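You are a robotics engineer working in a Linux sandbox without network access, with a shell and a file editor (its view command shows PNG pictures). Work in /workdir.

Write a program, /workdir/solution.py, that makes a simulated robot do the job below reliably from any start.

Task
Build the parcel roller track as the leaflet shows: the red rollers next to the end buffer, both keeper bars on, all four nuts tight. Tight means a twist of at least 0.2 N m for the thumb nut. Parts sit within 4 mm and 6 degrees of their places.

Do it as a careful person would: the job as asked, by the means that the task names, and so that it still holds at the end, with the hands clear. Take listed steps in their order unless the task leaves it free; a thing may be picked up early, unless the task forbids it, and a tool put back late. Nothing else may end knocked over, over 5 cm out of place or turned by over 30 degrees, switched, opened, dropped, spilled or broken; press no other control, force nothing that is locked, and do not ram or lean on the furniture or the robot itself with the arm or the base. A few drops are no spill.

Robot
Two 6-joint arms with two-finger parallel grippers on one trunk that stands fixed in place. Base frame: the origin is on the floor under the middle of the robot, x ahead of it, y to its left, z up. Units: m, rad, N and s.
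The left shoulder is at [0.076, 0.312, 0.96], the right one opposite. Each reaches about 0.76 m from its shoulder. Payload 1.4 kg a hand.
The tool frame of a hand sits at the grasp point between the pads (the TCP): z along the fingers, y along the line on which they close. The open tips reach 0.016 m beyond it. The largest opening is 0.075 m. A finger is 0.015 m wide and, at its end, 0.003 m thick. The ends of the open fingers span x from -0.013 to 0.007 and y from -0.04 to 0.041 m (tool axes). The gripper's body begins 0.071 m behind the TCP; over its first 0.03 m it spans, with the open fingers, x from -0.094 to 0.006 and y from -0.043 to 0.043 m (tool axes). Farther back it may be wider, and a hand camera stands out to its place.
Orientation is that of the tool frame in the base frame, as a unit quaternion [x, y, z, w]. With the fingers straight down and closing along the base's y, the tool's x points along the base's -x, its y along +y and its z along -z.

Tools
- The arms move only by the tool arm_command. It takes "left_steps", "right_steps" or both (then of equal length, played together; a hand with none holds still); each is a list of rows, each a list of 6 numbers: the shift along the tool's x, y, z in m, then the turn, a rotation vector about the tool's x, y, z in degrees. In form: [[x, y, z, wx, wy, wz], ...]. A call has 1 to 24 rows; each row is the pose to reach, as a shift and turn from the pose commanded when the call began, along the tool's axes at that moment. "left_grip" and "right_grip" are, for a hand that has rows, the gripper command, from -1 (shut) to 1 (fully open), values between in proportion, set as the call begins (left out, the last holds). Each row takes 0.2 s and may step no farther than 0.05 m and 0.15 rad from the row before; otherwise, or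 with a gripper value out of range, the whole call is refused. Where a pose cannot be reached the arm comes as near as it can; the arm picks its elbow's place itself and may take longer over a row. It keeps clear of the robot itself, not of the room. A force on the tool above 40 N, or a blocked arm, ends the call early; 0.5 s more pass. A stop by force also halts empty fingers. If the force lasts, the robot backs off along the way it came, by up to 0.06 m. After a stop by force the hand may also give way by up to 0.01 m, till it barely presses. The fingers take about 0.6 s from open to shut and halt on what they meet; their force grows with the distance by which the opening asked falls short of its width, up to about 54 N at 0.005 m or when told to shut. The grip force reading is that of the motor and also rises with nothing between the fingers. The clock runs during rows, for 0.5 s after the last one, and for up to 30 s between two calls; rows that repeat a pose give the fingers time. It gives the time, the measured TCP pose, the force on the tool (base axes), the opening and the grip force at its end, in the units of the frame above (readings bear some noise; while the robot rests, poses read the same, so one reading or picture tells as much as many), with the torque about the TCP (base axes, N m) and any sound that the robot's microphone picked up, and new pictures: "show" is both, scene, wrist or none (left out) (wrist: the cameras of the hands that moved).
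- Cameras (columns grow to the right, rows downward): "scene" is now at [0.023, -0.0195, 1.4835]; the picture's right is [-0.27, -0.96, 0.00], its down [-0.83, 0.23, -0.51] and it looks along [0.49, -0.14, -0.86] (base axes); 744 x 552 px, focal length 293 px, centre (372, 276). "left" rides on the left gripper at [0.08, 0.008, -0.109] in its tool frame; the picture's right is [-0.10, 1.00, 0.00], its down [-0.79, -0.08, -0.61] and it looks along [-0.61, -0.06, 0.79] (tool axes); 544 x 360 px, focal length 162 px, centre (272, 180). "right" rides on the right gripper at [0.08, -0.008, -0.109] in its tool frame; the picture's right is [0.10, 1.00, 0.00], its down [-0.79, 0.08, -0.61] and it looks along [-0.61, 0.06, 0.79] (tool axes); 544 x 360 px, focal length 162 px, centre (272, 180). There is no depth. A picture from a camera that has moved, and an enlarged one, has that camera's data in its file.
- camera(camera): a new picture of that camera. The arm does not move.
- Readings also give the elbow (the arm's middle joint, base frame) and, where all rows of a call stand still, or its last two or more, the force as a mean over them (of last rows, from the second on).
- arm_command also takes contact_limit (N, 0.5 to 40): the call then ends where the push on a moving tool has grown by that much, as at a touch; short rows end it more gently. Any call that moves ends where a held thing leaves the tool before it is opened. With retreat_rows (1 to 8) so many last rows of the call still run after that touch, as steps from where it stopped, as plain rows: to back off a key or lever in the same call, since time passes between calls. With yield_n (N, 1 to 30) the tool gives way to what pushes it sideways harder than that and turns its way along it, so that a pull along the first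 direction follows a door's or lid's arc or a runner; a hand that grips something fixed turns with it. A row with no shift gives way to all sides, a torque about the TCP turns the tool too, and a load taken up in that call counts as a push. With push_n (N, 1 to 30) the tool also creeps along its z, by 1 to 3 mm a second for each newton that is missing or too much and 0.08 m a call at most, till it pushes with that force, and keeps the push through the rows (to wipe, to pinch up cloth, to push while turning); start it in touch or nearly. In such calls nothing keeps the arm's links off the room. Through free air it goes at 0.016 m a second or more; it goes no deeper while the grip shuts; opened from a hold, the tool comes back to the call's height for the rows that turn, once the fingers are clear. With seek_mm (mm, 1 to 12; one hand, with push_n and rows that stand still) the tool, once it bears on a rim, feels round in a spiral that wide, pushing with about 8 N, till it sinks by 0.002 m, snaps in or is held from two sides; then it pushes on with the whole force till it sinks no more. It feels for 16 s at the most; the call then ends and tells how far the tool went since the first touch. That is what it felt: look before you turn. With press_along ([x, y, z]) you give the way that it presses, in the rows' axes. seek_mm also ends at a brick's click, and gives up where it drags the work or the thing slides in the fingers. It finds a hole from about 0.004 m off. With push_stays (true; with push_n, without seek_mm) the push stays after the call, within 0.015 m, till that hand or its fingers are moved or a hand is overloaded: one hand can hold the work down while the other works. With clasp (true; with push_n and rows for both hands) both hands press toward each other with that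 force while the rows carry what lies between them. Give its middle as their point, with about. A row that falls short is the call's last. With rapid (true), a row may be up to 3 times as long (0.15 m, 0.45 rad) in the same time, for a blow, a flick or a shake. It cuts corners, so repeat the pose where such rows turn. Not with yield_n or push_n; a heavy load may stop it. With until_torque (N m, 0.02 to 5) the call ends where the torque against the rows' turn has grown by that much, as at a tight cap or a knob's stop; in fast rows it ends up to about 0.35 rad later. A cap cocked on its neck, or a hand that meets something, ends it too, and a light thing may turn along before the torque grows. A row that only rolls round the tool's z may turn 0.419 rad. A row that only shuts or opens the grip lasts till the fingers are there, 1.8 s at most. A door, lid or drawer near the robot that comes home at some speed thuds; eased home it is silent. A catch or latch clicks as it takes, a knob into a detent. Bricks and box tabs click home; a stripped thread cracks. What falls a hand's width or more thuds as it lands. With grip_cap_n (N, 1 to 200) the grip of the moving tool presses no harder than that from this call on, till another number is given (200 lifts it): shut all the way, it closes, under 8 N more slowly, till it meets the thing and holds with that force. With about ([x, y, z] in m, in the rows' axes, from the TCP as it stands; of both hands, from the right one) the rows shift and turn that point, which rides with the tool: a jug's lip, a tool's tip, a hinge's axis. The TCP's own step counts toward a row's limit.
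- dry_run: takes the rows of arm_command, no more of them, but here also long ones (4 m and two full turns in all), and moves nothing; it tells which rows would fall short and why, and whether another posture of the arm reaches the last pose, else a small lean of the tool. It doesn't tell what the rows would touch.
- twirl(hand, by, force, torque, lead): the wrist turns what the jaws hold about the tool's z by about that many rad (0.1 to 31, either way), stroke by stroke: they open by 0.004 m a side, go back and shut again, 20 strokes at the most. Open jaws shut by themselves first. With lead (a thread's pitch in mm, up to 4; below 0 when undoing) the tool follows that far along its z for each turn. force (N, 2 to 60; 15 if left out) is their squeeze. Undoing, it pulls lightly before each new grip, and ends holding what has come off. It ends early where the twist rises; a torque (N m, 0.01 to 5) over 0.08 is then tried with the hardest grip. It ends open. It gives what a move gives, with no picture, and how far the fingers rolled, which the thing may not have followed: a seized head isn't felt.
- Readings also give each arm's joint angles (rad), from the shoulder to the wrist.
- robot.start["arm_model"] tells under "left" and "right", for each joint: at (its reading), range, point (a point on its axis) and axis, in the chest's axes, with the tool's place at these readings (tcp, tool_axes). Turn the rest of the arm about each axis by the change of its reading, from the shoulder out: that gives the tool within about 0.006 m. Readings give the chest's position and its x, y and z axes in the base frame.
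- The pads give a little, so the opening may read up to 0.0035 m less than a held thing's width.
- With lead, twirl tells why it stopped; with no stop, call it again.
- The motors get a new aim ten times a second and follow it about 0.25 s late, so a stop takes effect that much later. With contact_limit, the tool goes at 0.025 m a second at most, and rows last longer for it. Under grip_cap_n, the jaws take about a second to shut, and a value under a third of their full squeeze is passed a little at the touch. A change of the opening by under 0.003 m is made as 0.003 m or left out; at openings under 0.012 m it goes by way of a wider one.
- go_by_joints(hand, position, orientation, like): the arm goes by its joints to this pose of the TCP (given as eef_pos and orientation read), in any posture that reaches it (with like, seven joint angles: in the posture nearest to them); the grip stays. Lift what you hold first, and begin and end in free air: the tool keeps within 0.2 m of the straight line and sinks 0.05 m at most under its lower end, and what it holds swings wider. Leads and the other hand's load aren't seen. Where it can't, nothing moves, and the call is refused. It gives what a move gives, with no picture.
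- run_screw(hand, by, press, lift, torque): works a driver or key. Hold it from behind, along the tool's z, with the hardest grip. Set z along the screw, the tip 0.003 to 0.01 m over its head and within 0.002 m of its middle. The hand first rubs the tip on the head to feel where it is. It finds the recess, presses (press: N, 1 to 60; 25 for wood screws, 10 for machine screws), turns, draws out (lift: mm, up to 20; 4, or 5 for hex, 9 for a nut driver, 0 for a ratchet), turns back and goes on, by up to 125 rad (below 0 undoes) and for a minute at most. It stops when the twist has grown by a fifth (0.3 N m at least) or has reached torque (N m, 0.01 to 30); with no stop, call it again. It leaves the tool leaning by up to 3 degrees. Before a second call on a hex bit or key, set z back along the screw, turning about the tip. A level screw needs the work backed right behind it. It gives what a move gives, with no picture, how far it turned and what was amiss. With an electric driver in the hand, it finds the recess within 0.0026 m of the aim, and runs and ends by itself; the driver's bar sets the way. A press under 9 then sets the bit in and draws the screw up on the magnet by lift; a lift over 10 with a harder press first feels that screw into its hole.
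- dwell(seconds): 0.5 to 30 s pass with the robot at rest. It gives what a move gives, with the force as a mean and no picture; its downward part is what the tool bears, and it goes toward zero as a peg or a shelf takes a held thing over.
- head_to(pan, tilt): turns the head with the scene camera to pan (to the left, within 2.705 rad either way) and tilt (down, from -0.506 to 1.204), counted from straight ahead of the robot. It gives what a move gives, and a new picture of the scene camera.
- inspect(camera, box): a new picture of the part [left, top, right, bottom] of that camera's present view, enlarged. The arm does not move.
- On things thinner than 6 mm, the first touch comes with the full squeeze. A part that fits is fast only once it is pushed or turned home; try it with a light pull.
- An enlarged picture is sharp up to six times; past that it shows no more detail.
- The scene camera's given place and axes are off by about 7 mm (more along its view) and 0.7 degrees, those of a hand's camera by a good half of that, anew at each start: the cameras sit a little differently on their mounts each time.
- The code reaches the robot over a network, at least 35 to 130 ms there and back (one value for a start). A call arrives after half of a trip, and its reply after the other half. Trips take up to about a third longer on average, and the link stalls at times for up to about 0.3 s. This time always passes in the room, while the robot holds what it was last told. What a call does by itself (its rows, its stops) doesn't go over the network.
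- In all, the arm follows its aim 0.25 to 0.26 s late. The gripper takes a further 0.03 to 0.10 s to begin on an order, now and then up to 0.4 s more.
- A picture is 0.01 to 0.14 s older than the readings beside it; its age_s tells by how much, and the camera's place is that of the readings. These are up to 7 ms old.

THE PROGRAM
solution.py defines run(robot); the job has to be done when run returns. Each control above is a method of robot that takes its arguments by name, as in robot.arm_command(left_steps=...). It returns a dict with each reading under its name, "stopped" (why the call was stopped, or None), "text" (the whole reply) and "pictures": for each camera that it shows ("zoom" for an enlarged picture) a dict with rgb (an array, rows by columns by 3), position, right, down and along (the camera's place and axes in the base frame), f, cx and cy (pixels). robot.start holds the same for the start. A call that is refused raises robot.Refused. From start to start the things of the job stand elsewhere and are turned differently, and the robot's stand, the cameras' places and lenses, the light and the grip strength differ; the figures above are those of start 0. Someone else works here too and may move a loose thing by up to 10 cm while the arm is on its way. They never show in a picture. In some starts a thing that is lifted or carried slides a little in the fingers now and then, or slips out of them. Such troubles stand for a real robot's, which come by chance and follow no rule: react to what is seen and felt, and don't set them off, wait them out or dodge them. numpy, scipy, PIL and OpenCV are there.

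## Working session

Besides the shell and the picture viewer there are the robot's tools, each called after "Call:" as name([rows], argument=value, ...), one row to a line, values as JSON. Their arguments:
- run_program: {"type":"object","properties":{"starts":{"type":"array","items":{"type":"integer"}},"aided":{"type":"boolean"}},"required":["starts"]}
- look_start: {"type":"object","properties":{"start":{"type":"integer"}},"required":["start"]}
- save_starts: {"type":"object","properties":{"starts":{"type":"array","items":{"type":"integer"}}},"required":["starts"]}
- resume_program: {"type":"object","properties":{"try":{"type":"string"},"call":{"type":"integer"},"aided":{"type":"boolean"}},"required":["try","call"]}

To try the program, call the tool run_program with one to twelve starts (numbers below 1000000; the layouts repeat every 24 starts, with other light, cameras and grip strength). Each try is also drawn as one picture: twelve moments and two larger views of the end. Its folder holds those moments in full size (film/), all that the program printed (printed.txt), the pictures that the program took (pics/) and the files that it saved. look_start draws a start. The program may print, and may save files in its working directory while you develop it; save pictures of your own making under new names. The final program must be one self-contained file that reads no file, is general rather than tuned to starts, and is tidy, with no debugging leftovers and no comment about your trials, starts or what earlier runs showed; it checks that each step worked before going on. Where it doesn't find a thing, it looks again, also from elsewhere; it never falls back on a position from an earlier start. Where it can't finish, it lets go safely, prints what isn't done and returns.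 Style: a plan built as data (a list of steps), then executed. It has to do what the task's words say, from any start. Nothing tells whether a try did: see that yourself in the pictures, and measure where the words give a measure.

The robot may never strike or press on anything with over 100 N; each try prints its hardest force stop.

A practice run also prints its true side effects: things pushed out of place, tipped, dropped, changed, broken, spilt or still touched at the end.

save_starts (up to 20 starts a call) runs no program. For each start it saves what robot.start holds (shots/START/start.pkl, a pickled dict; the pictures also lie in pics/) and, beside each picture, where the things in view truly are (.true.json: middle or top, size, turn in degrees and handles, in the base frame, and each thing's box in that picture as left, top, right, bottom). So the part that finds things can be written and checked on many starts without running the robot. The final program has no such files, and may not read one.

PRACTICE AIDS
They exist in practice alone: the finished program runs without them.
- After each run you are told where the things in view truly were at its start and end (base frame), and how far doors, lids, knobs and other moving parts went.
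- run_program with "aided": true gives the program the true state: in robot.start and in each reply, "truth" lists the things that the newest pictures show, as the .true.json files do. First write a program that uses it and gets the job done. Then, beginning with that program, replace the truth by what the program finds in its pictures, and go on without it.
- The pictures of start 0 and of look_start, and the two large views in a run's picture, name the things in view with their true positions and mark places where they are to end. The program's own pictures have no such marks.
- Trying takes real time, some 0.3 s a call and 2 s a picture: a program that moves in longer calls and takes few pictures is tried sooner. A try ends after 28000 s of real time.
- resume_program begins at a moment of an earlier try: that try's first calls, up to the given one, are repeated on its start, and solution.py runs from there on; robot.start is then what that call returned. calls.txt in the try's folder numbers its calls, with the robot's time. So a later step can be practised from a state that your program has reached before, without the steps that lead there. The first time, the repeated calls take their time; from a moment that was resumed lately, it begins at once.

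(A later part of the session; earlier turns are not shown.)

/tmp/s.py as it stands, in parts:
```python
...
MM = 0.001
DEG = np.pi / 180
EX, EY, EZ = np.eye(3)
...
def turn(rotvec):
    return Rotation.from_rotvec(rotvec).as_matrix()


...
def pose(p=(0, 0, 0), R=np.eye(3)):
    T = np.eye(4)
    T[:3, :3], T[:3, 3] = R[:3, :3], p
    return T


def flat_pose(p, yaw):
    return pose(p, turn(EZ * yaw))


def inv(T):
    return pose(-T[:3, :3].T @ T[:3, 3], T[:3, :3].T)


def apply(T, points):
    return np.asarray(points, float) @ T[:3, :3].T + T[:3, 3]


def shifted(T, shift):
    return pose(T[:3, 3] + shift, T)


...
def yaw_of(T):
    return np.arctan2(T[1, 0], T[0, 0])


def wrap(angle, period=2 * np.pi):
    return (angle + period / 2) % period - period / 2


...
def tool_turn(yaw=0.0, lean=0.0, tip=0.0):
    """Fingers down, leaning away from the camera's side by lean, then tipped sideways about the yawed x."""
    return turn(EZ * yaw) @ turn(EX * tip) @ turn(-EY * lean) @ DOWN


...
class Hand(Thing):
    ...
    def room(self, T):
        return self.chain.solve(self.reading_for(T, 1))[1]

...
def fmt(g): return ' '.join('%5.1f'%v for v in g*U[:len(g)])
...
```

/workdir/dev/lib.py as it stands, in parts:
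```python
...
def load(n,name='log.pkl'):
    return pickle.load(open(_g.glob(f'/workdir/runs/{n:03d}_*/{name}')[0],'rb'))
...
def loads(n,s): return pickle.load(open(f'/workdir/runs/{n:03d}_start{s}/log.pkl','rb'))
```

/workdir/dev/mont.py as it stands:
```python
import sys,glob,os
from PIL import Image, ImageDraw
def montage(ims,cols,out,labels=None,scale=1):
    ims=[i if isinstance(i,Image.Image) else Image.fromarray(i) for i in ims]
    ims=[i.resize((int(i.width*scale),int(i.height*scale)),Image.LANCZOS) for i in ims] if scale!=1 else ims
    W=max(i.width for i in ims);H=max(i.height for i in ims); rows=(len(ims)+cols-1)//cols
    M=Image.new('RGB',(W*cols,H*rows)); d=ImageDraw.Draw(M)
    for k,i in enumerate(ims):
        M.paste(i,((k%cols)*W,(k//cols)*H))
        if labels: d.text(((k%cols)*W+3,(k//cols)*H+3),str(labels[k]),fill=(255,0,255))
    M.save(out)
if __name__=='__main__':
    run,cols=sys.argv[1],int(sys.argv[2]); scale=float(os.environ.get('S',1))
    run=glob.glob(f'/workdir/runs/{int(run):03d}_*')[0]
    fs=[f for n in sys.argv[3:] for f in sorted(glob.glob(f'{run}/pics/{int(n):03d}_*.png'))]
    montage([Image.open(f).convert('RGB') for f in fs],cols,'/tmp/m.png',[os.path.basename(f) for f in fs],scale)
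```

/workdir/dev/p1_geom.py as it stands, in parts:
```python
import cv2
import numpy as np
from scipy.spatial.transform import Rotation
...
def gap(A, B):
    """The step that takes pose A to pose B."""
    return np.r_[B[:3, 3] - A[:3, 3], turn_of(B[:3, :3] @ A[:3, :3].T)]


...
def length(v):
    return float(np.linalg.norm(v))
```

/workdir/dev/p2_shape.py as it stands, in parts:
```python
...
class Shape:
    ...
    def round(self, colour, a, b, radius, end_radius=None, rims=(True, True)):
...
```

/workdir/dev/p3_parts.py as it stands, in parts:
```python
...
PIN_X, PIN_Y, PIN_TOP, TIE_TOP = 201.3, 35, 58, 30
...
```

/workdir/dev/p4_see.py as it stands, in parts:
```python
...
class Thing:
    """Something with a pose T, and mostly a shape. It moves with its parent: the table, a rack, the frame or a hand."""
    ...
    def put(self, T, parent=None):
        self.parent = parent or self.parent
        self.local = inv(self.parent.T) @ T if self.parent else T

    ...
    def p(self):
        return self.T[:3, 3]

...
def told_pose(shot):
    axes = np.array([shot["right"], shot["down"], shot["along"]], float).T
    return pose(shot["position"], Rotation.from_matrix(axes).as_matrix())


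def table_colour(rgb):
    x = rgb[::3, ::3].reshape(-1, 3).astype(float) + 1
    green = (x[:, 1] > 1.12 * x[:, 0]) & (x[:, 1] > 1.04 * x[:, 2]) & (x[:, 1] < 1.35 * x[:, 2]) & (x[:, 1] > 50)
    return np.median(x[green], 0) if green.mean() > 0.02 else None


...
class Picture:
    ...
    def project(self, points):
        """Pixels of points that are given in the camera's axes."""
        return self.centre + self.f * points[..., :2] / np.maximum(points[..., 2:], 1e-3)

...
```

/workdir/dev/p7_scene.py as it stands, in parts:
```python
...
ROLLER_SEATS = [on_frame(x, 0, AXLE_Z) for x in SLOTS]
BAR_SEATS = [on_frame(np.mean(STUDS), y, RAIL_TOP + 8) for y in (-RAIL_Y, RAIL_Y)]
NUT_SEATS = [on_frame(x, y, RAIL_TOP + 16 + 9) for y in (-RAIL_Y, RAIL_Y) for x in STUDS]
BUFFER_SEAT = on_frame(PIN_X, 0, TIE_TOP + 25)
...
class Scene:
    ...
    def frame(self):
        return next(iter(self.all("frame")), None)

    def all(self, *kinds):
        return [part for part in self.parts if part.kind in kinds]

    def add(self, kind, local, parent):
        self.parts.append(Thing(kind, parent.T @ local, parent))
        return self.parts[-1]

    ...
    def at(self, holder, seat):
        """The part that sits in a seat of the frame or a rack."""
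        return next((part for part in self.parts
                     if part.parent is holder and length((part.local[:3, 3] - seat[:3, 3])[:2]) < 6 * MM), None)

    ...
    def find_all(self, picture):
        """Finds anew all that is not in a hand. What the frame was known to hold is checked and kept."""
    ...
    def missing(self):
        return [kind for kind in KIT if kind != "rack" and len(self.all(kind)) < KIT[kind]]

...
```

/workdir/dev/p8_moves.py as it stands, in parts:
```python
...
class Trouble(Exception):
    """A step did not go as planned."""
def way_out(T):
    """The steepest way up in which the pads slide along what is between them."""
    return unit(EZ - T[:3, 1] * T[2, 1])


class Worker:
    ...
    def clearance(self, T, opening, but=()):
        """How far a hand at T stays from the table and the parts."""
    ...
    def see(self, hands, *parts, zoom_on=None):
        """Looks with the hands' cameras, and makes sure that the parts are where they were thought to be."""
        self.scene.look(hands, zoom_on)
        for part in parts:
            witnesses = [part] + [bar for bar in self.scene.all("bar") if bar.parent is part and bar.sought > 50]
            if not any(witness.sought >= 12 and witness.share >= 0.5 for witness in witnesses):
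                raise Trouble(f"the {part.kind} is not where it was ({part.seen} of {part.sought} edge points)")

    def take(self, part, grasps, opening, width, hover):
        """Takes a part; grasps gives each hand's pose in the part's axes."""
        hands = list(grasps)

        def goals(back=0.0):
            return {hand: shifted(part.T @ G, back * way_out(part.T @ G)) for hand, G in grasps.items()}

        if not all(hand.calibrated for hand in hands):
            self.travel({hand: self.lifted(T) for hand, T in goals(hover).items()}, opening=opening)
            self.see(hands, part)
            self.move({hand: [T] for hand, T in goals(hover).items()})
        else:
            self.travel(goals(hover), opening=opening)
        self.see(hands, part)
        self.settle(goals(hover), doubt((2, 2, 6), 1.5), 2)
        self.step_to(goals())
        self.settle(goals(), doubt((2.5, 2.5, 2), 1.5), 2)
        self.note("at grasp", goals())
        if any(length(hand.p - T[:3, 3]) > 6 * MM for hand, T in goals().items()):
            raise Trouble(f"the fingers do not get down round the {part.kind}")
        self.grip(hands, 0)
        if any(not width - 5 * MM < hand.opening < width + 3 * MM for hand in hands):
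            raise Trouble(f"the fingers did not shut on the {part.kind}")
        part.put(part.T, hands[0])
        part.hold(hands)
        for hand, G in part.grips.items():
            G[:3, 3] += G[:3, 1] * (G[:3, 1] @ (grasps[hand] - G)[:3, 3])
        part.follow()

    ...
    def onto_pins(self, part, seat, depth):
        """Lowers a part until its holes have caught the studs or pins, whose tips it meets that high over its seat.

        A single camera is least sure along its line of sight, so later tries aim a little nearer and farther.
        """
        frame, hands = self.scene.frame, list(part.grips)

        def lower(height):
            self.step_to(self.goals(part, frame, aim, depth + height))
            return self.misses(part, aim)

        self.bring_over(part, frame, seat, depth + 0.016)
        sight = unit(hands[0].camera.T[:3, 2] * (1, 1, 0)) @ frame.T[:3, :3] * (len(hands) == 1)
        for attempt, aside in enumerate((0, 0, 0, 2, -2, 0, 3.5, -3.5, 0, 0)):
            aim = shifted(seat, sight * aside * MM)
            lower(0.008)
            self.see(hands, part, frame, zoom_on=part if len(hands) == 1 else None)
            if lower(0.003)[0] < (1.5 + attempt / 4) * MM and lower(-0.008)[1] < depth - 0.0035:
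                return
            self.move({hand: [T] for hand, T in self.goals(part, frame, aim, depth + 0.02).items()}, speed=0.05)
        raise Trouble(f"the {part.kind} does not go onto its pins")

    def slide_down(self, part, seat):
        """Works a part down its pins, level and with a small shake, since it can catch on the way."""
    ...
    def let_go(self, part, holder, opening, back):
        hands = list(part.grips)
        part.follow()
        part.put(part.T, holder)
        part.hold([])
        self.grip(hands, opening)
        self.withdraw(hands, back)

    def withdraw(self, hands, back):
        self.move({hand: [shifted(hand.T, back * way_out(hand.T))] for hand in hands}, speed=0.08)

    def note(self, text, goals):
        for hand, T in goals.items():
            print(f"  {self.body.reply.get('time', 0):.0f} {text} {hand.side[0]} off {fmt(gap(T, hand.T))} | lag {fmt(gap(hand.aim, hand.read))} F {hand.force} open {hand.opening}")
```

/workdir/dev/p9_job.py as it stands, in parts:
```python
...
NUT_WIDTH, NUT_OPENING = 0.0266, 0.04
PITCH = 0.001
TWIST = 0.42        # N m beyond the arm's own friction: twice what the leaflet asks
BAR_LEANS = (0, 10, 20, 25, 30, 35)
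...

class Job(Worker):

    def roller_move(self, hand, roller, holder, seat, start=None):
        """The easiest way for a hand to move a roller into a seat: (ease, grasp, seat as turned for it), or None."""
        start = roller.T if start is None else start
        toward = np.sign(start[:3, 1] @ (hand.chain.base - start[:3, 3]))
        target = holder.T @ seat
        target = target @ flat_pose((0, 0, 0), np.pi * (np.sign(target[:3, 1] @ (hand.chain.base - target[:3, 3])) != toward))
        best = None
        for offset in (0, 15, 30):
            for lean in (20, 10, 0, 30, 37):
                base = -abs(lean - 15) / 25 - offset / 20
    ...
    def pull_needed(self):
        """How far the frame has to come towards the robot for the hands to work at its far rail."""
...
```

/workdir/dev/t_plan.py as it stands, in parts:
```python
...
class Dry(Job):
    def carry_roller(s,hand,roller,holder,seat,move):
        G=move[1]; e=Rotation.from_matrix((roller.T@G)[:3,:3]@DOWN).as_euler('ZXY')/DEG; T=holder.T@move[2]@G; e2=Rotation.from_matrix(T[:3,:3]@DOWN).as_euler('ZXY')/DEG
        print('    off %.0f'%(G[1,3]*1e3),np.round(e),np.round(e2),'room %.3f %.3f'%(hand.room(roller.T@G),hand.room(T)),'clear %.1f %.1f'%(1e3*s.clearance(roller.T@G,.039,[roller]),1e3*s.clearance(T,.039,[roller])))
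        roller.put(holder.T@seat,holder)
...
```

```bash
cd /workdir/runs/021_start0 && awk '/^nut 0/{exit} {print}' printed.txt | sed -e 's/stopped in row.*/STOP/' -e 's/  */ /g' | awk '/ stroke /{printf "%s", $0; next} {print}' | cut -c1-170
```

```text
nut 2 left 35 45.0 -85.0
 600 at grasp l off 0.8 0.3 -0.4 -0.0 -0.1 0.1 | lag -0.7 0.0 1.9 -0.2 -0.3 -0.2 F [ 0.8 -0.1 0.9] open 0.0403
 606 miss -0.9 -1.1 19.4 [-6.5 5. -0.6]
 608 miss 0.2 -2.3 17.0 [ 3.3 -2.6 -0.5]
 610 miss -0.0 -2.6 29.9 [ 5.9 -2.1 1.1]
 612 miss -1.0 0.8 13.0 [-4.6 2.5 2.2]
 612 miss -0.7 1.2 13.1 [ 1. -3.2 3.1]
 614 miss 0.1 0.3 26.2 [ 7.3 -5.2 0.3]
 616 miss 0.1 -0.8 19.7 [-2.4 2.1 0.1]
 617 miss 0.4 0.5 5.7 [ 2.2 -1.9 0.3]
 0 stroke 0 h 6.4 off -3.5 4.2 -6.6 0.9 -0.1 -0.4 yaw -84 Tz 0.05 lag -1.2 -0.3 -5.1 -0.2 0.1 1.3 [-3.7 1.3 -3.2] None
 0 stroke 1 h 5.9 off 1.1 1.9 1.6 -0.3 0.0 -0.5 yaw -84 Tz 0.01 lag -0.2 0.2 1.4 -0.6 -0.2 0.9 [3. 0.1 0.3] None
 647 stroke 2 h 5.6 off 0.8 -2.0 2.3 -0.1 -0.1 0.1 yaw -84 Tz 0.09 lag -1.0 -0.6 0.3 -0.3 -0.2 1.0 [-4.2 1.4 -0.2] None
 660 stroke 3 h 5.2 off 2.5 0.1 3.4 -0.3 -0.8 -0.3 yaw -85 Tz 0.08 lag -0.6 -1.5 1.3 -0.3 -0.2 0.5 [-7.3 1.2 -0.4] None
 0 stroke 4 h 4.9 off -0.4 0.4 1.0 -0.2 0.1 0.1 yaw -84 Tz 0.08 lag 0.6 1.5 2.2 -0.7 -0.2 1.1 [ 4.6 -1.1 -0.2] None
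 686 stroke 5 h 4.5 off -0.4 0.6 0.6 -0.2 0.1 -0.1 yaw -84 Tz 0.05 lag -0.7 -1.3 2.4 -0.8 -0.1 1.0 [-0.1 0.6 -0.1] None
 696 stroke 6 h 4.1 off -0.7 2.5 0.7 -0.1 0.4 -0.2 yaw -84 Tz 0.08 lag -0.5 -1.2 1.2 -0.4 -0.1 0.9 [-5.5 0.8 0.7] None
 708 stroke 7 h 3.8 off 0.9 1.3 0.7 -0.4 0.0 -0.2 yaw -84 Tz 0.05 lag -0.3 -2.0 2.0 -1.0 -0.1 0.9 [-0.3 0.8 0.8] None
 0 stroke 8 h 3.4 off -0.3 -0.4 0.8 -0.0 0.1 0.2 yaw -84 Tz 0.05 lag -0.3 -0.8 1.8 -0.4 -0.2 1.0 [-3.4 1. 0.9] None
 732 stroke 9 h 3.0 off 0.5 -0.2 -0.2 0.1 -0.2 0.2 yaw -84 Tz 0.1 lag 0.0 -0.6 1.1 -0.4 -0.2 0.9 [-3.9 1.5 -0.3] None
 743 stroke 10 h 2.7 off -0.7 0.3 0.3 0.1 -0.2 -0.3 yaw -84 Tz 0.06 lag 0.7 1.7 1.3 -0.5 -0.2 1.1 [-8.6 1.6 -0.7] None
 756 stroke 11 h 2.3 off 0.7 0.2 1.1 -0.1 -0.1 -0.1 yaw -85 Tz 0.05 lag 0.1 -1.1 2.1 -0.6 -0.3 0.6 [-4.2 0.3 0.5] None
 0 stroke 12 h 1.9 off -0.3 0.3 -0.9 0.1 0.2 -0.1 yaw -84 Tz 0.09 lag -1.2 -1.3 -2.3 -0.6 0.1 0.6 [-8. 1.9 -1.3] None
 781 stroke 13 h 1.6 off -2.6 -1.8 0.2 0.2 0.4 -0.3 yaw -85 Tz 0.1 lag -1.1 -1.9 0.9 -0.7 0.1 0.1 [-8. 1.7 -0.3] None
 794 stroke 14 h 1.2 off 2.4 -0.6 2.9 -0.4 -0.1 -0.2 yaw -84 Tz 0.08 lag -1.0 -4.0 1.3 -1.2 -0.0 0.5 [-4.7 1.5 0.1] None
 806 stroke 15 h 0.8 off 0.4 0.1 2.1 0.1 -0.4 -0.2 yaw -84 Tz 0.09 lag -1.0 -2.5 1.5 -0.7 -0.0 0.7 [-6.1 0.1 0.5] None
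 0 stroke 16 h 0.3 off 2.4 1.3 1.2 -0.6 0.0 0.5 snug yaw -47 Tz -0.08 lag 0.0 0.0 0.0 0.0 0.0 0.0 [ 0.8 -1.5 2.5] STOP
 0 stroke 17 h 0.0 off 4.0 1.3 1.9 -0.4 0.3 1.2 twist 0.23 -0.3 1.4 -0.6 0.5 0.2 1.2
 twist 0.15 0.7 3.1 -0.1 0.5 -0.3 1.2
 twist 0.2 1.0 3.5 -0.1 0.3 -0.4 1.9
 twist 0.6 0.9 3.4 0.0 0.3 -0.5 2.4
 TIGHT yaw 27 Tz 0.6 lag 0.9 3.4 0.0 0.3 -0.5 2.4 [ 7. -6.1 0.7] None
MARK nut2 call 621
nut 3 right 10 94.99999999999999 -85.0
 848 at grasp r off -1.0 0.9 0.0 0.2 0.0 -0.1 | lag -1.8 -4.1 -5.9 -0.1 0.4 -0.3 F [0.5 0. 0.5] open 0.0399
 855 miss 1.9 0.1 19.5 [-9.1 -1.1 -1.4]
 856 miss -0.9 0.8 15.1 [ 4.2 -0.4 1. ]
 857 miss -1.0 0.9 13.8 [ 2.1 -0.2 5.6]
 859 miss 0.4 0.3 21.0 [5.5 0.5 1.1]
 860 miss -2.5 -0.8 12.6 [ 4.2 -1. -0.2]
 862 miss -2.0 1.2 20.7 [8.8 0.4 0.1]
 863 miss 0.3 -2.6 17.8 [ 8.3 -0.1 0.2]
 865 miss 0.5 -1.1 20.3 [8. 0.3 0.1]
 866 miss 0.6 -1.2 18.3 [ 6.8 -0.2 0.3]
 867 miss -0.4 -0.4 12.1 [ 2.7 -0.1 8. ]
 869 miss -0.2 0.7 22.9 [-7.8 -0.2 -1.5]
 871 miss 0.6 -0.0 16.9 [4.4 1. 0.9]
 872 miss -0.1 1.4 9.7 [-0.2 -0.6 0.7]
 874 miss -1.7 -2.6 17.4 [ 9.5 -0.4 -0.4]
 875 miss 0.9 -0.4 16.1 [ 7.8 -0.3 0.7]
 876 miss -1.3 0.7 5.2 [ 1.1 -0.9 1.1]
 0 stroke 0 h 5.9 off -0.0 -0.6 -5.6 -1.2 0.1 0.0 yaw -85 Tz 0.06 lag 1.8 -0.4 0.5 -0.1 -0.2 0.2 [5. 0. 2.9] None
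 0 stroke 1 h 5.6 off 0.8 -3.0 -2.7 0.1 0.1 -0.2 yaw -85 Tz 0.06 lag 1.5 -0.2 -0.9 0.0 -0.4 0.6 [-3.4 0.4 2.5] None
 911 stroke 2 h 5.1 off -0.8 -0.0 -0.1 -0.1 0.5 0.1 yaw -85 Tz 0.06 lag 1.4 -1.3 -1.2 -0.2 -0.2 0.4 [-10.2 0.2 1.3] None
 927 stroke 3 h 4.6 off -0.3 -1.1 -1.2 0.0 0.1 -0.0 yaw -85 Tz 0.01 lag 1.7 -1.7 -2.1 0.1 -0.0 0.3 [-3.9 -0.7 3.4] None
 0 stroke 4 h 4.1 off 0.1 -1.9 0.1 -0.0 -0.1 -0.2 yaw -85 Tz 0.05 lag 2.1 -1.8 -0.7 -0.0 -0.2 0.2 [ 6.3 -0.2 3.7] None
 959 stroke 5 h 3.6 off -0.3 -1.7 0.5 -0.0 -0.0 -0.4 yaw -85 Tz 0.1 lag 1.7 -3.4 -0.4 -0.3 -0.2 0.2 [-5.9 -0.3 1.5] None
 974 stroke 6 h 3.1 off 0.7 -2.2 4.1 0.3 -0.2 -0.4 yaw -85 Tz 0.02 lag 2.1 -3.9 -1.4 -0.4 -0.2 0.3 [-3.8 -0.8 0.3] None
 991 stroke 7 h 2.6 off -2.9 -0.0 -4.2 -0.3 0.5 -0.0 yaw -85 Tz 0.05 lag 1.8 -4.7 -0.2 -0.2 -0.4 0.4 [1.6 0.3 3.2] None
 0 stroke 8 h 2.1 off 0.1 1.6 -1.9 -0.2 0.2 -0.2 yaw -85 Tz 0.06 lag 1.7 -4.7 -0.9 -0.0 -0.1 -0.1 [-9.8 -1. 0.5] None
 1025 stroke 9 h 1.6 off 0.6 -0.9 -0.5 0.2 -0.3 -0.1 yaw -85 Tz 0.04 lag 1.7 -2.7 -1.5 0.4 -0.1 0.1 [-3.7 -0.7 1.3] None
 1042 stroke 10 h 1.1 off -0.5 0.1 1.2 0.2 -0.1 0.3 yaw -85 Tz -0.01 lag 1.3 -2.5 0.7 0.3 -0.2 0.1 [-7.4 0.4 0.3] None
 1058 stroke 11 h 0.6 off 0.5 -1.0 0.1 0.0 -0.1 0.3 snug yaw -79 Tz -0.01 lag 0.0 0.0 0.0 0.0 0.0 0.0 [-0.2 1.2 -0.1] STOP
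 0 stroke 12 h 0.6 off -0.4 1.0 7.9 -0.3 -0.6 0.3 twist 0.14 0.2 -0.2 2.3 -0.2 -0.1 1.1
 twist 0.29 0.2 -0.6 2.6 0.3 -0.0 1.3
 twist 0.37 -0.2 1.5 2.3 0.4 -0.1 2.3
 twist 0.39 -0.2 0.9 1.9 0.6 -0.2 2.3
 twist 0.56 0.2 1.1 1.8 0.8 -0.1 2.6
 TIGHT yaw 73 Tz 0.56 lag 0.2 1.1 1.8 0.8 -0.1 2.6 [-7.3 -0.9 2.7] None
MARK nut3 call 742
```

View /workdir/runs/021_start0/film.png

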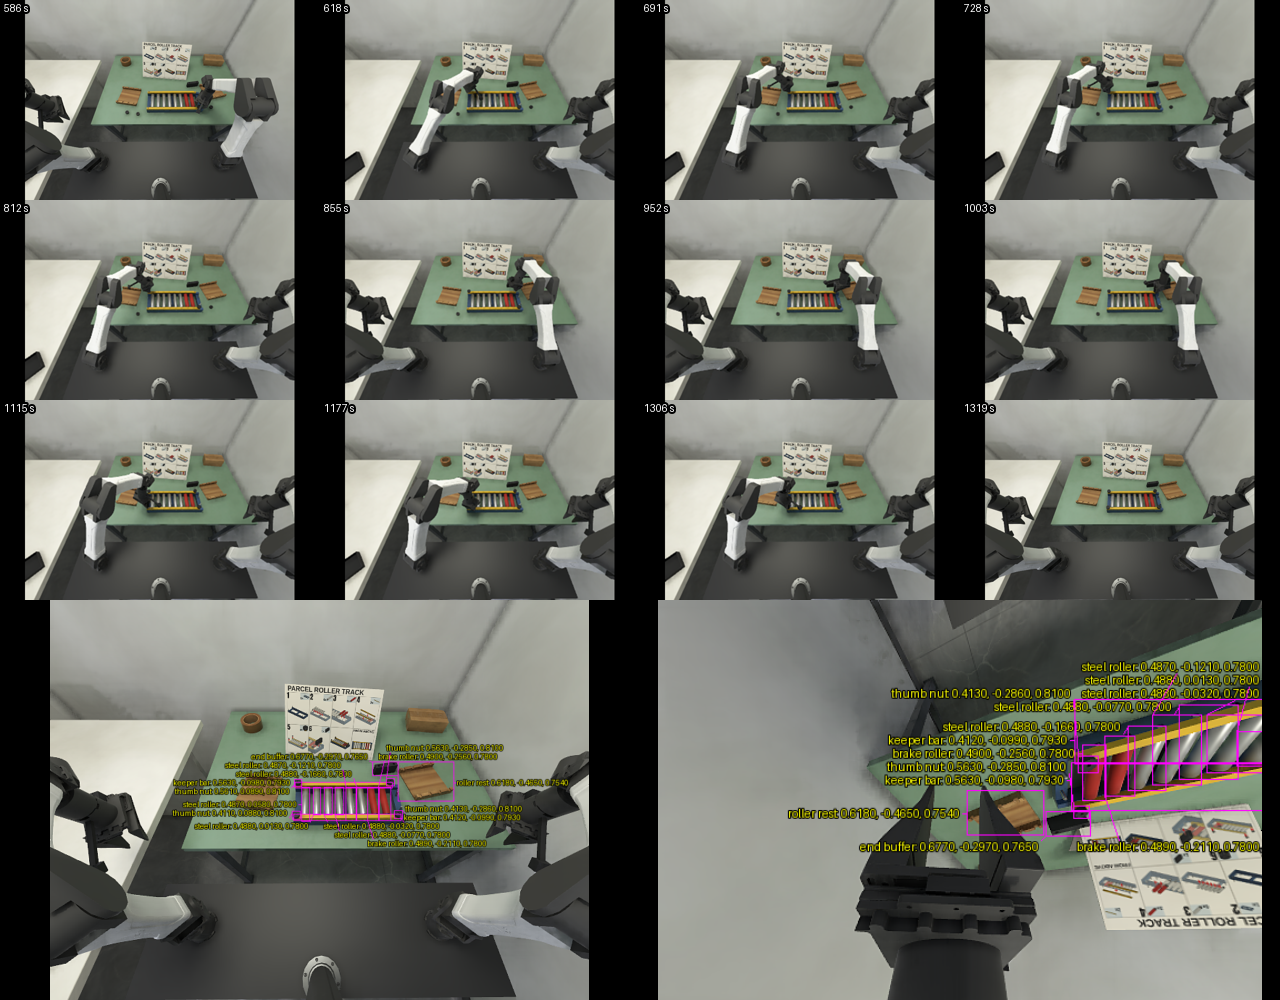

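```bash
cd /workdir/dev && cat > t_j.py <<'EOF'
from lib import *
def world(s):
    L=loads(7,s); j=Job(type('R',(),{'start':L['start']}))
    for h in j.hands: h.note(L['log'][1]['reply'])
    shot=L['log'][2]['reply']['pictures']['zoom']
    pic=Picture(shot,Thing('camera',told_pose(shot)),table_colour(shot['rgb']))
    j.scene.find_all(pic); return j,pic
if __name__=='__main__':
    W={}; ims=[]
    for s in range(12):
        j,pic=world(s); sc=j.scene; W[s]=(sc.table.local,[(p.kind,p.T) for p in sc.parts],sc.outline)
        # top view of the table level
        xs,ys=np.meshgrid(np.linspace(0.92,0.27,260),np.linspace(0.45,-0.65,440),indexing='ij')
        px=pic.project(apply(inv(pic.camera.T),np.stack([xs,ys,0*xs+sc.table.p[2]],-1))).astype(np.float32)
        im=cv2.remap(pic.rgb,px,None,cv2.INTER_LINEAR).astype(np.uint8)
        for x in (0.3,0.4,0.5,0.6,0.7,0.8): r=int((0.92-x)/0.0025); im[r,::4]=(255,0,255)
        ims.append(im); print(s,sc.missing(),sc.frame.p[:2],sc.all('buffer')[0].p[:2],'%.0f'%(wrap(yaw_of(sc.all('buffer')[0].T),np.pi)/DEG))
    pickle.dump(W,open('worlds.pkl','wb')); montage(ims,3,'/tmp/m.png',list(range(12)))
EOF
python3 t_j.py
```

```text
0 [] [ 0.5437 -0.1145] [ 0.6867 -0.2996] 10
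1 [] [ 0.5332 -0.044 ] [ 0.6859 -0.1995] -23
2 [] [ 0.5232 -0.0522] [ 0.6624 -0.0656] 10
3 [] [ 0.5472 -0.1084] [ 0.6956 -0.2633] -42
4 [] [ 0.5424 -0.1334] [ 0.6622 -0.3956] 5
5 [] [ 0.5345 -0.1041] [ 0.6479 -0.2196] -2
6 [] [ 0.544  -0.0573] [ 0.7151 -0.1404] -6
7 [] [ 0.5434 -0.1167] [ 0.7234 -0.3155] -4
8 [] [ 0.525  -0.1695] [ 0.6485 -0.3336] 14
9 [] [ 0.5439 -0.1967] [ 0.6931 -0.2894] -2
10 [] [0.5386 0.0032] [ 0.6965 -0.1623] 35
11 [] [ 0.5899 -0.051 ] [ 0.7482 -0.2105] 18
```

View /tmp/m.png

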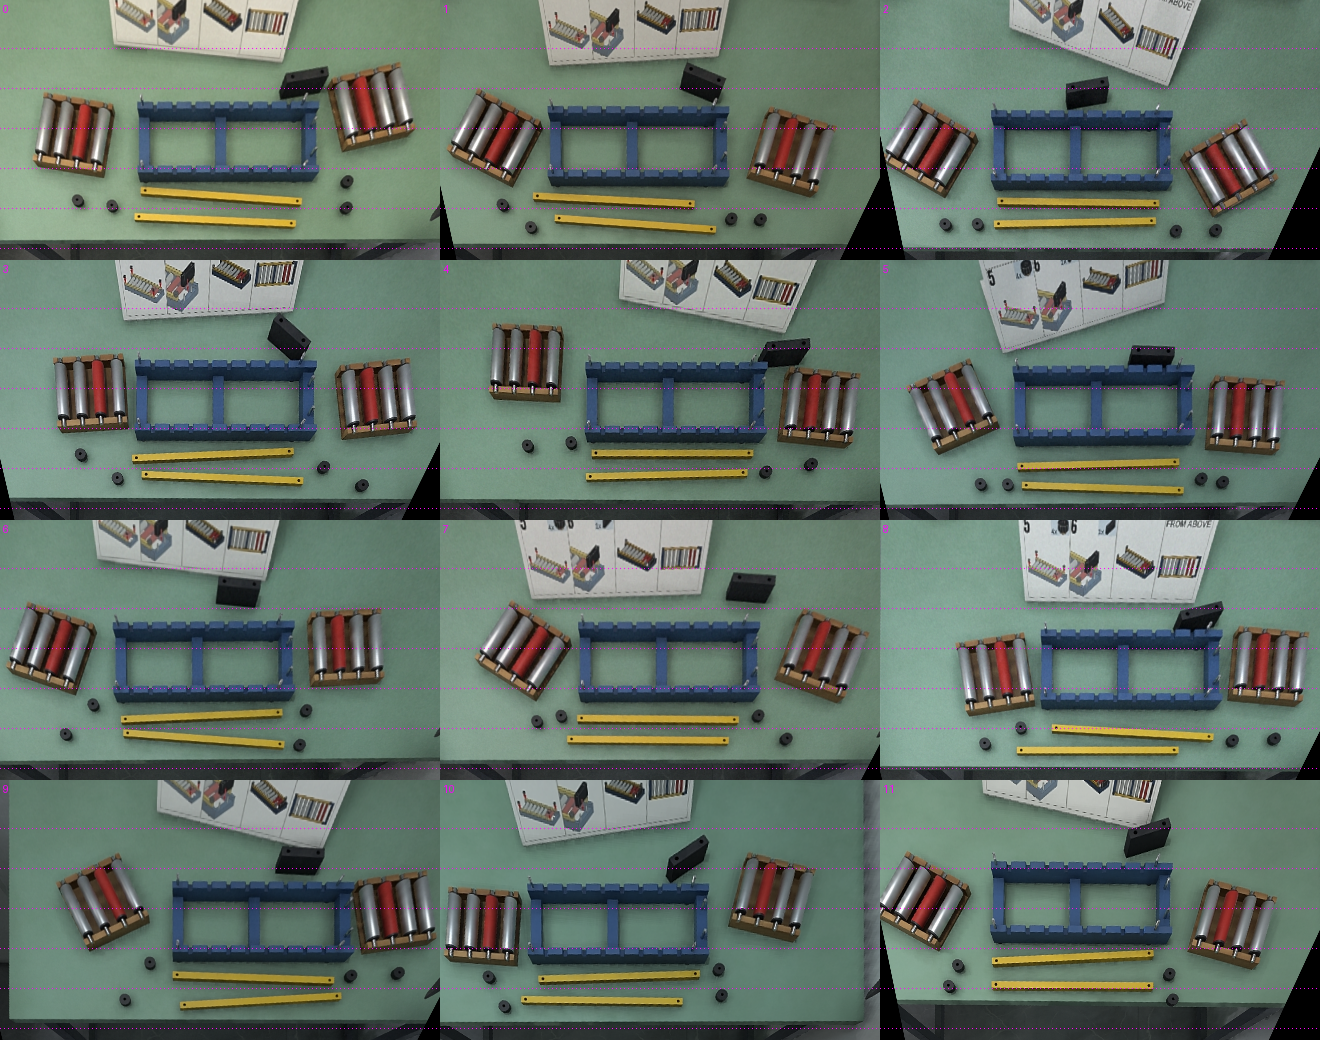

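```bash
cd /workdir/dev && cat > t_k.py <<'EOF'
from lib import *
W=pickle.load(open('worlds.pkl','rb'))
def built(s):
    j=Job(type('R',(),{'start':loads(7,s)['start']})); sc=j.scene; sc.table.local=W[s][0]; sc.outline=W[s][2]
    for k,T in W[s][1]:
        if k in('frame','rack','buffer'): sc.parts.append(Thing(k,T,sc.table))
    f=sc.frame; pull=j.pull_needed(); f.put(shifted(f.T,-pull*EX))
    for k,seats in (('steel',ROLLER_SEATS),('bar',BAR_SEATS),('nut',NUT_SEATS)):
        for seat in seats: sc.add(k,seat,f)
    return j,pull
def grasp(T,side,tip,lean,along,swing,opening):
    away=np.sign(T[0,0]); R=turn(EZ*swing*DEG)@tool_turn(side*np.pi/2,lean*DEG,side*tip*DEG)
    R=turn(EZ*np.pi*(away<0))@R
    return R,away
if __name__=='__main__':
  for s in range(12):
    j,pull=built(s); b=j.scene.all('buffer')[0]; txt=''
    T=b.T@flat_pose((0,0,0),np.pi*(b.T[0,0]<0))
    for h in j.hands:
        res=[]
        for side in (-1,1):
          for leans,alongs,swings in (((0,),(0,),(0,)),((-20,0,20,35),(-15,0,15),(0,)),((-20,0,20,35),(-15,0,15),(-15,0,15))):
            best=None
            for tip in range(0,70,3):
                for lean in leans:
                    for along in alongs:
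                      for sw in swings:
                        R=turn(EZ*sw*DEG)@turn(-EY*tip*DEG)@tool_turn(side*np.pi/2,lean*DEG)
                        G=pose(np.array([0,along,8])*MM,R)
                        if h.room(T@G)>0.012: best=best or (tip,lean,along,sw)
                if best: break
            res.append(best)
        if any(res): txt+='\n     '+h.side+' '+str(res)
    print(s,'pull %.0f'%(pull*1e3),b.p[:2],'%.0f'%(yaw_of(T)/DEG),txt)
EOF
python3 t_k.py
```

```text
0 pull 65 [ 0.6867 -0.2996] 10 
     right [(30, 0, 0, 0), (24, 20, 0, 0), (18, 35, -15, 15), (27, 0, 0, 0), (24, 0, 15, 0), (18, -20, -15, 15)]
1 pull 45 [ 0.6859 -0.1995] -23 
     right [(51, 0, 0, 0), (15, -20, -15, 0), (15, -20, -15, 0), (45, 0, 0, 0), (18, 35, -15, 0), (12, 35, -15, -15)]
2 pull 40 [ 0.6624 -0.0656] 10 
     left [None, (39, 35, 15, 0), (39, 35, 15, -15), (69, 0, 0, 0), (54, -20, 15, 0), (42, -20, 15, -15)]
     right [(30, 0, 0, 0), (30, 0, -15, 0), (24, -20, -15, -15), (36, 0, 0, 0), (30, 20, -15, 0), (24, 35, -15, -15)]
3 pull 70 [ 0.6956 -0.2633] -42 
     right [None, (60, -20, -15, 0), (15, -20, -15, 15), None, (12, 35, -15, 0), (9, 35, -15, -15)]
4 pull 70 [ 0.6622 -0.3956] 5 
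     right [(27, 0, 0, 0), (18, 35, -15, 0), (12, 35, -15, 15), (21, 0, 0, 0), (18, -20, 15, 0), (12, -20, -15, 15)]
5 pull 55 [ 0.6479 -0.2196] -2 
     right [(18, 0, 0, 0), (18, -20, -15, 0), (9, -20, -15, -15), (21, 0, 0, 0), (15, 35, -15, 0), (9, 35, -15, -15)]
6 pull 60 [ 0.7151 -0.1404] -6 
     right [(39, 0, 0, 0), (36, -20, -15, 0), (33, -20, -15, -15), (51, 0, 0, 0), (33, 35, -15, 0), (30, 35, -15, -15)]
7 pull 65 [ 0.7234 -0.3155] -4 
     right [(36, 0, 0, 0), (36, 0, -15, 0), (33, -20, -15, -15), (39, 0, 0, 0), (36, 20, -15, 0), (33, 35, -15, -15)]
8 pull 60 [ 0.6485 -0.3336] 14 
     right [(24, 0, 0, 0), (12, 35, -15, 0), (6, 35, -15, 15), (15, 0, 0, 0), (12, -20, -15, 0), (3, -20, 15, 15)]
9 pull 90 [ 0.6931 -0.2894] -2 
     right [(30, 0, 0, 0), (27, 0, 15, 0), (24, -20, -15, -15), (30, 0, 0, 0), (27, 20, -15, 0), (24, 35, -15, -15)]
10 pull 50 [ 0.6965 -0.1623] 35 
     right [(45, 0, 0, 0), (24, 35, 15, 0), (21, 35, 15, 15), (30, 0, 0, 0), (27, -20, -15, 0), (27, -20, -15, 0)]
11 pull 105 [ 0.7482 -0.2105] 18 
     right [(51, 0, 0, 0), (45, 20, -15, 0), (39, 35, 0, 15), (45, 0, 0, 0), (45, 0, -15, 0), (39, -20, 15, 15)]
```

```bash
cd /workdir/dev && python3 - <<'EOF'
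def sub(f,a,b):
    s=open(f).read(); assert s.count(a)==1,(f,a,s.count(a)); open(f,'w').write(s.replace(a,b))
sub('p8_moves.py','''    def take(self, part, grasps, opening, width, hover):
        """Takes a part; grasps gives each hand's pose in the part's axes."""''','''    def take(self, part, grasps, opening, width, hover, askew=0.0):
        """Takes a part; grasps gives each hand's pose in the part's axes. Askew, it may stay that much wider."""''')
sub('p8_moves.py',"< width + 3 * MM for","< width + askew + 3 * MM for")
sub('p8_moves.py','''            if lower(0.003)[0] < (1.5 + attempt / 4) * MM and lower(-0.008)[1] < depth - 0.0035:
                return
''','''            if lower(0.003)[0] < (1.5 + attempt / 4) * MM:
                sunk = depth - lower(-0.008)[1]
                if sunk > 0.0035 or sunk > 0.001 and depth - lower(-0.008)[1] > 0.0035:
                    return
''')
sub('p9_job.py','''

class Job(Worker):
''','''

def buffer_grasp(side, tip, lean, along):
    """A grasp across the buffer's thickness with the fingers tipped towards its +x, and the opening that it needs."""
    tilt, gap_mm = turn(-EY * tip * DEG), 9
    cos, _, sin = across = tilt @ EX
    R = tilt @ tool_turn(side * np.pi / 2, lean * DEG)
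    lowest = -20 + (gap_mm + 3) * sin + 6 * abs(np.sin(lean * DEG))
    near_tip = np.array([-11, along, max(lowest, 25 - (30 + 22 * sin) / cos)])
    width = ((11, 0, 25) - near_tip) @ across
    return pose((near_tip + across * width / 2 - 16 * R[:, 2]) * MM, R), (width + 2 * gap_mm) * MM


class Job(Worker):
''')
sub('p9_job.py',"PITCH = 0.001\n","BUFFER_WIDTH, BUFFER_OPENING = 0.022, 0.04\nPITCH = 0.001\n")
open('p9_job.py','a').write('''
    def buffer_hold(self, T, buffer, tips):
        """The easiest way to take the buffer standing at T: (ease, hand, grasp, opening, tip), or None."""
        best = None
        for tip, lean, along, side, hand in product(tips, (0, 20, -20, 35), (0, -15, 15), (-1, 1), self.hands):
            base = -tip / 8 - abs(lean) / 25 - abs(along) / 25
            if best and base <= best[0]:
                continue
            G, opening = buffer_grasp(side, tip, lean, along)
            ease = self.ease(hand, T @ G, opening, [buffer])
            hover = shifted(T @ G, 0.05 * way_out(T @ G))
            if ease is not None and (not best or base + ease > best[0]) and self.ease(hand, hover, opening) is not None:
                best = base + ease, hand, G, opening, tip
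                self.info = tip, lean, along, side, round(ease, 2)
        return best

    def take_buffer(self, buffer):
        """Takes the buffer, with the fingers tipped as far as the reach needs. The pads then turn it towards their plane."""
        away = buffer.p - min((hand.chain.base for hand in self.hands), key=lambda base: length(base - buffer.p))
        buffer.put(buffer.T @ flat_pose((0, 0, 0), np.pi * (buffer.T[:3, 0] @ away < 0)))
        hold = self.buffer_hold(buffer.T, buffer, range(0, 60, 4))
        if not hold:
            raise Trouble("no hand reaches the end buffer")
        _, hand, G, opening, tip = hold
        print("buffer grasp", hand.side, self.info, opening)
        self.take(buffer, {hand: G}, opening, BUFFER_WIDTH, 0.05, askew=opening - BUFFER_OPENING)
        rest = np.clip((hand.opening + 0.001 - BUFFER_WIDTH) / 0.02, 0, tip * DEG)
        edge, across = np.array([11, 0, 25]) * MM, turn(-EY * tip * DEG) @ EX
        onto_pad = across * (hand.opening / 2 - across @ (edge - buffer.grips[hand][:3, 3]))
        buffer.put(buffer.T @ pose(edge + onto_pad, turn(EY * (rest - tip * DEG))) @ pose(-edge))
        buffer.hold([hand])
        print("  opening", hand.opening, "rest", rest / DEG, fmt(gap(np.eye(4), buffer.local)))
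        self.withdraw([hand], 0.05)
        self.see([hand], buffer, zoom_on=buffer)
        print("  in hand", fmt(gap(np.eye(4), buffer.local)), "tilt", np.arcsin(buffer.local[1, 2]) / DEG, buffer.share, hand.opening)
        return hand

    def buffer(self):
        frame = self.scene.frame
        if not self.scene.at(frame, BUFFER_SEAT):
            buffer = self.scene.all("buffer")[0]
            hand = self.take_buffer(buffer)
            seats = [BUFFER_SEAT @ flat_pose((0, 0, 0), yaw) for yaw in (0, np.pi)]
            seat = max(seats, key=lambda seat: hand.room(frame.T @ seat @ buffer.grips[hand]))
            self.onto_pins(buffer, seat, (PIN_TOP - TIE_TOP) * MM)
            self.slide_down(buffer, seat)
            self.let_go(buffer, frame, BUFFER_OPENING, 0.045)
            buffer.local = seat
            self.see([hand], buffer, zoom_on=buffer)
            print("  seated", fmt(gap(seat, buffer.local)), buffer.share)
''')
sub('p1_geom.py',"import cv2\n","from itertools import product\n\nimport cv2\n")
EOF
cat > t_l.py <<'EOF'
from t_k import *
import time
for s in range(12):
    j,pull=built(s); b=j.scene.all('buffer')[0]
    T=b.T@flat_pose((0,0,0),np.pi*(b.T[0,0]<0)); b.put(T); t=time.time()
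    h=j.buffer_hold(T,b,range(0,60,4))
    print(s,h and (h[1].side,j.info,round(h[3],3),'room %.3f'%h[1].room(T@h[2]),'clear %.4f'%j.clearance(T@h[2],h[3]),[round(h[1].room(j.scene.frame.T@BUFFER_SEAT@flat_pose((0,0,0),y)@turn4@h[2]),3) for y in (0,np.pi) for turn4 in [pose(R=turn(EY*h[4]*DEG))]]),'%.1fs'%(time.time()-t))
EOF
python3 t_l.py
```

```text
0 ('right', (32, 0, 0, 1, 0), np.float64(0.057), 'room 0.045', 'clear 0.0051', [np.float64(0.065), np.float64(-0.178)]) 0.2s
1 ('right', (24, 35, 0, 1, 0), np.float64(0.053), 'room 0.038', 'clear 0.0051', [np.float64(0.161), np.float64(-0.168)]) 0.2s
2 ('right', (36, 0, 0, -1, 0), np.float64(0.058), 'room 0.041', 'clear 0.0051', [np.float64(-0.164), np.float64(0.059)]) 0.2s
3 ('right', (24, 35, 0, 1, 0), np.float64(0.053), 'room 0.042', 'clear 0.0051', [np.float64(0.149), np.float64(-0.182)]) 0.2s
4 ('right', (28, 0, 0, 1, 0), np.float64(0.056), 'room 0.048', 'clear 0.0051', [np.float64(0.071), np.float64(-0.169)]) 0.2s
5 ('right', (24, 0, 15, -1, 0), np.float64(0.054), 'room 0.044', 'clear 0.0051', [np.float64(-0.18), np.float64(0.079)]) 0.2s
6 ('right', (44, 0, 0, -1, 0), np.float64(0.059), 'room 0.042', 'clear 0.0051', [np.float64(-0.169), np.float64(0.055)]) 0.3s
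7 ('right', (40, 0, 0, -1, 0), np.float64(0.059), 'room 0.033', 'clear 0.0051', [np.float64(-0.174), np.float64(0.065)]) 0.3s
8 ('right', (20, 0, 0, 1, np.float64(-0.31)), np.float64(0.052), 'room 0.037', 'clear 0.0060', [np.float64(0.075), np.float64(-0.152)]) 0.2s
9 ('right', (32, 0, 0, -1, np.float64(-0.31)), np.float64(0.057), 'room 0.033', 'clear 0.0051', [np.float64(-0.137), np.float64(0.081)]) 0.2s
10 ('right', (32, -20, 0, 1, 0), np.float64(0.056), 'room 0.036', 'clear 0.0058', [np.float64(-0.041), np.float64(-0.134)]) 0.2s
11 ('right', (48, 0, 0, 1, 0), np.float64(0.06), 'room 0.035', 'clear 0.0051', [np.float64(0.058), np.float64(-0.159)]) 0.3s
```

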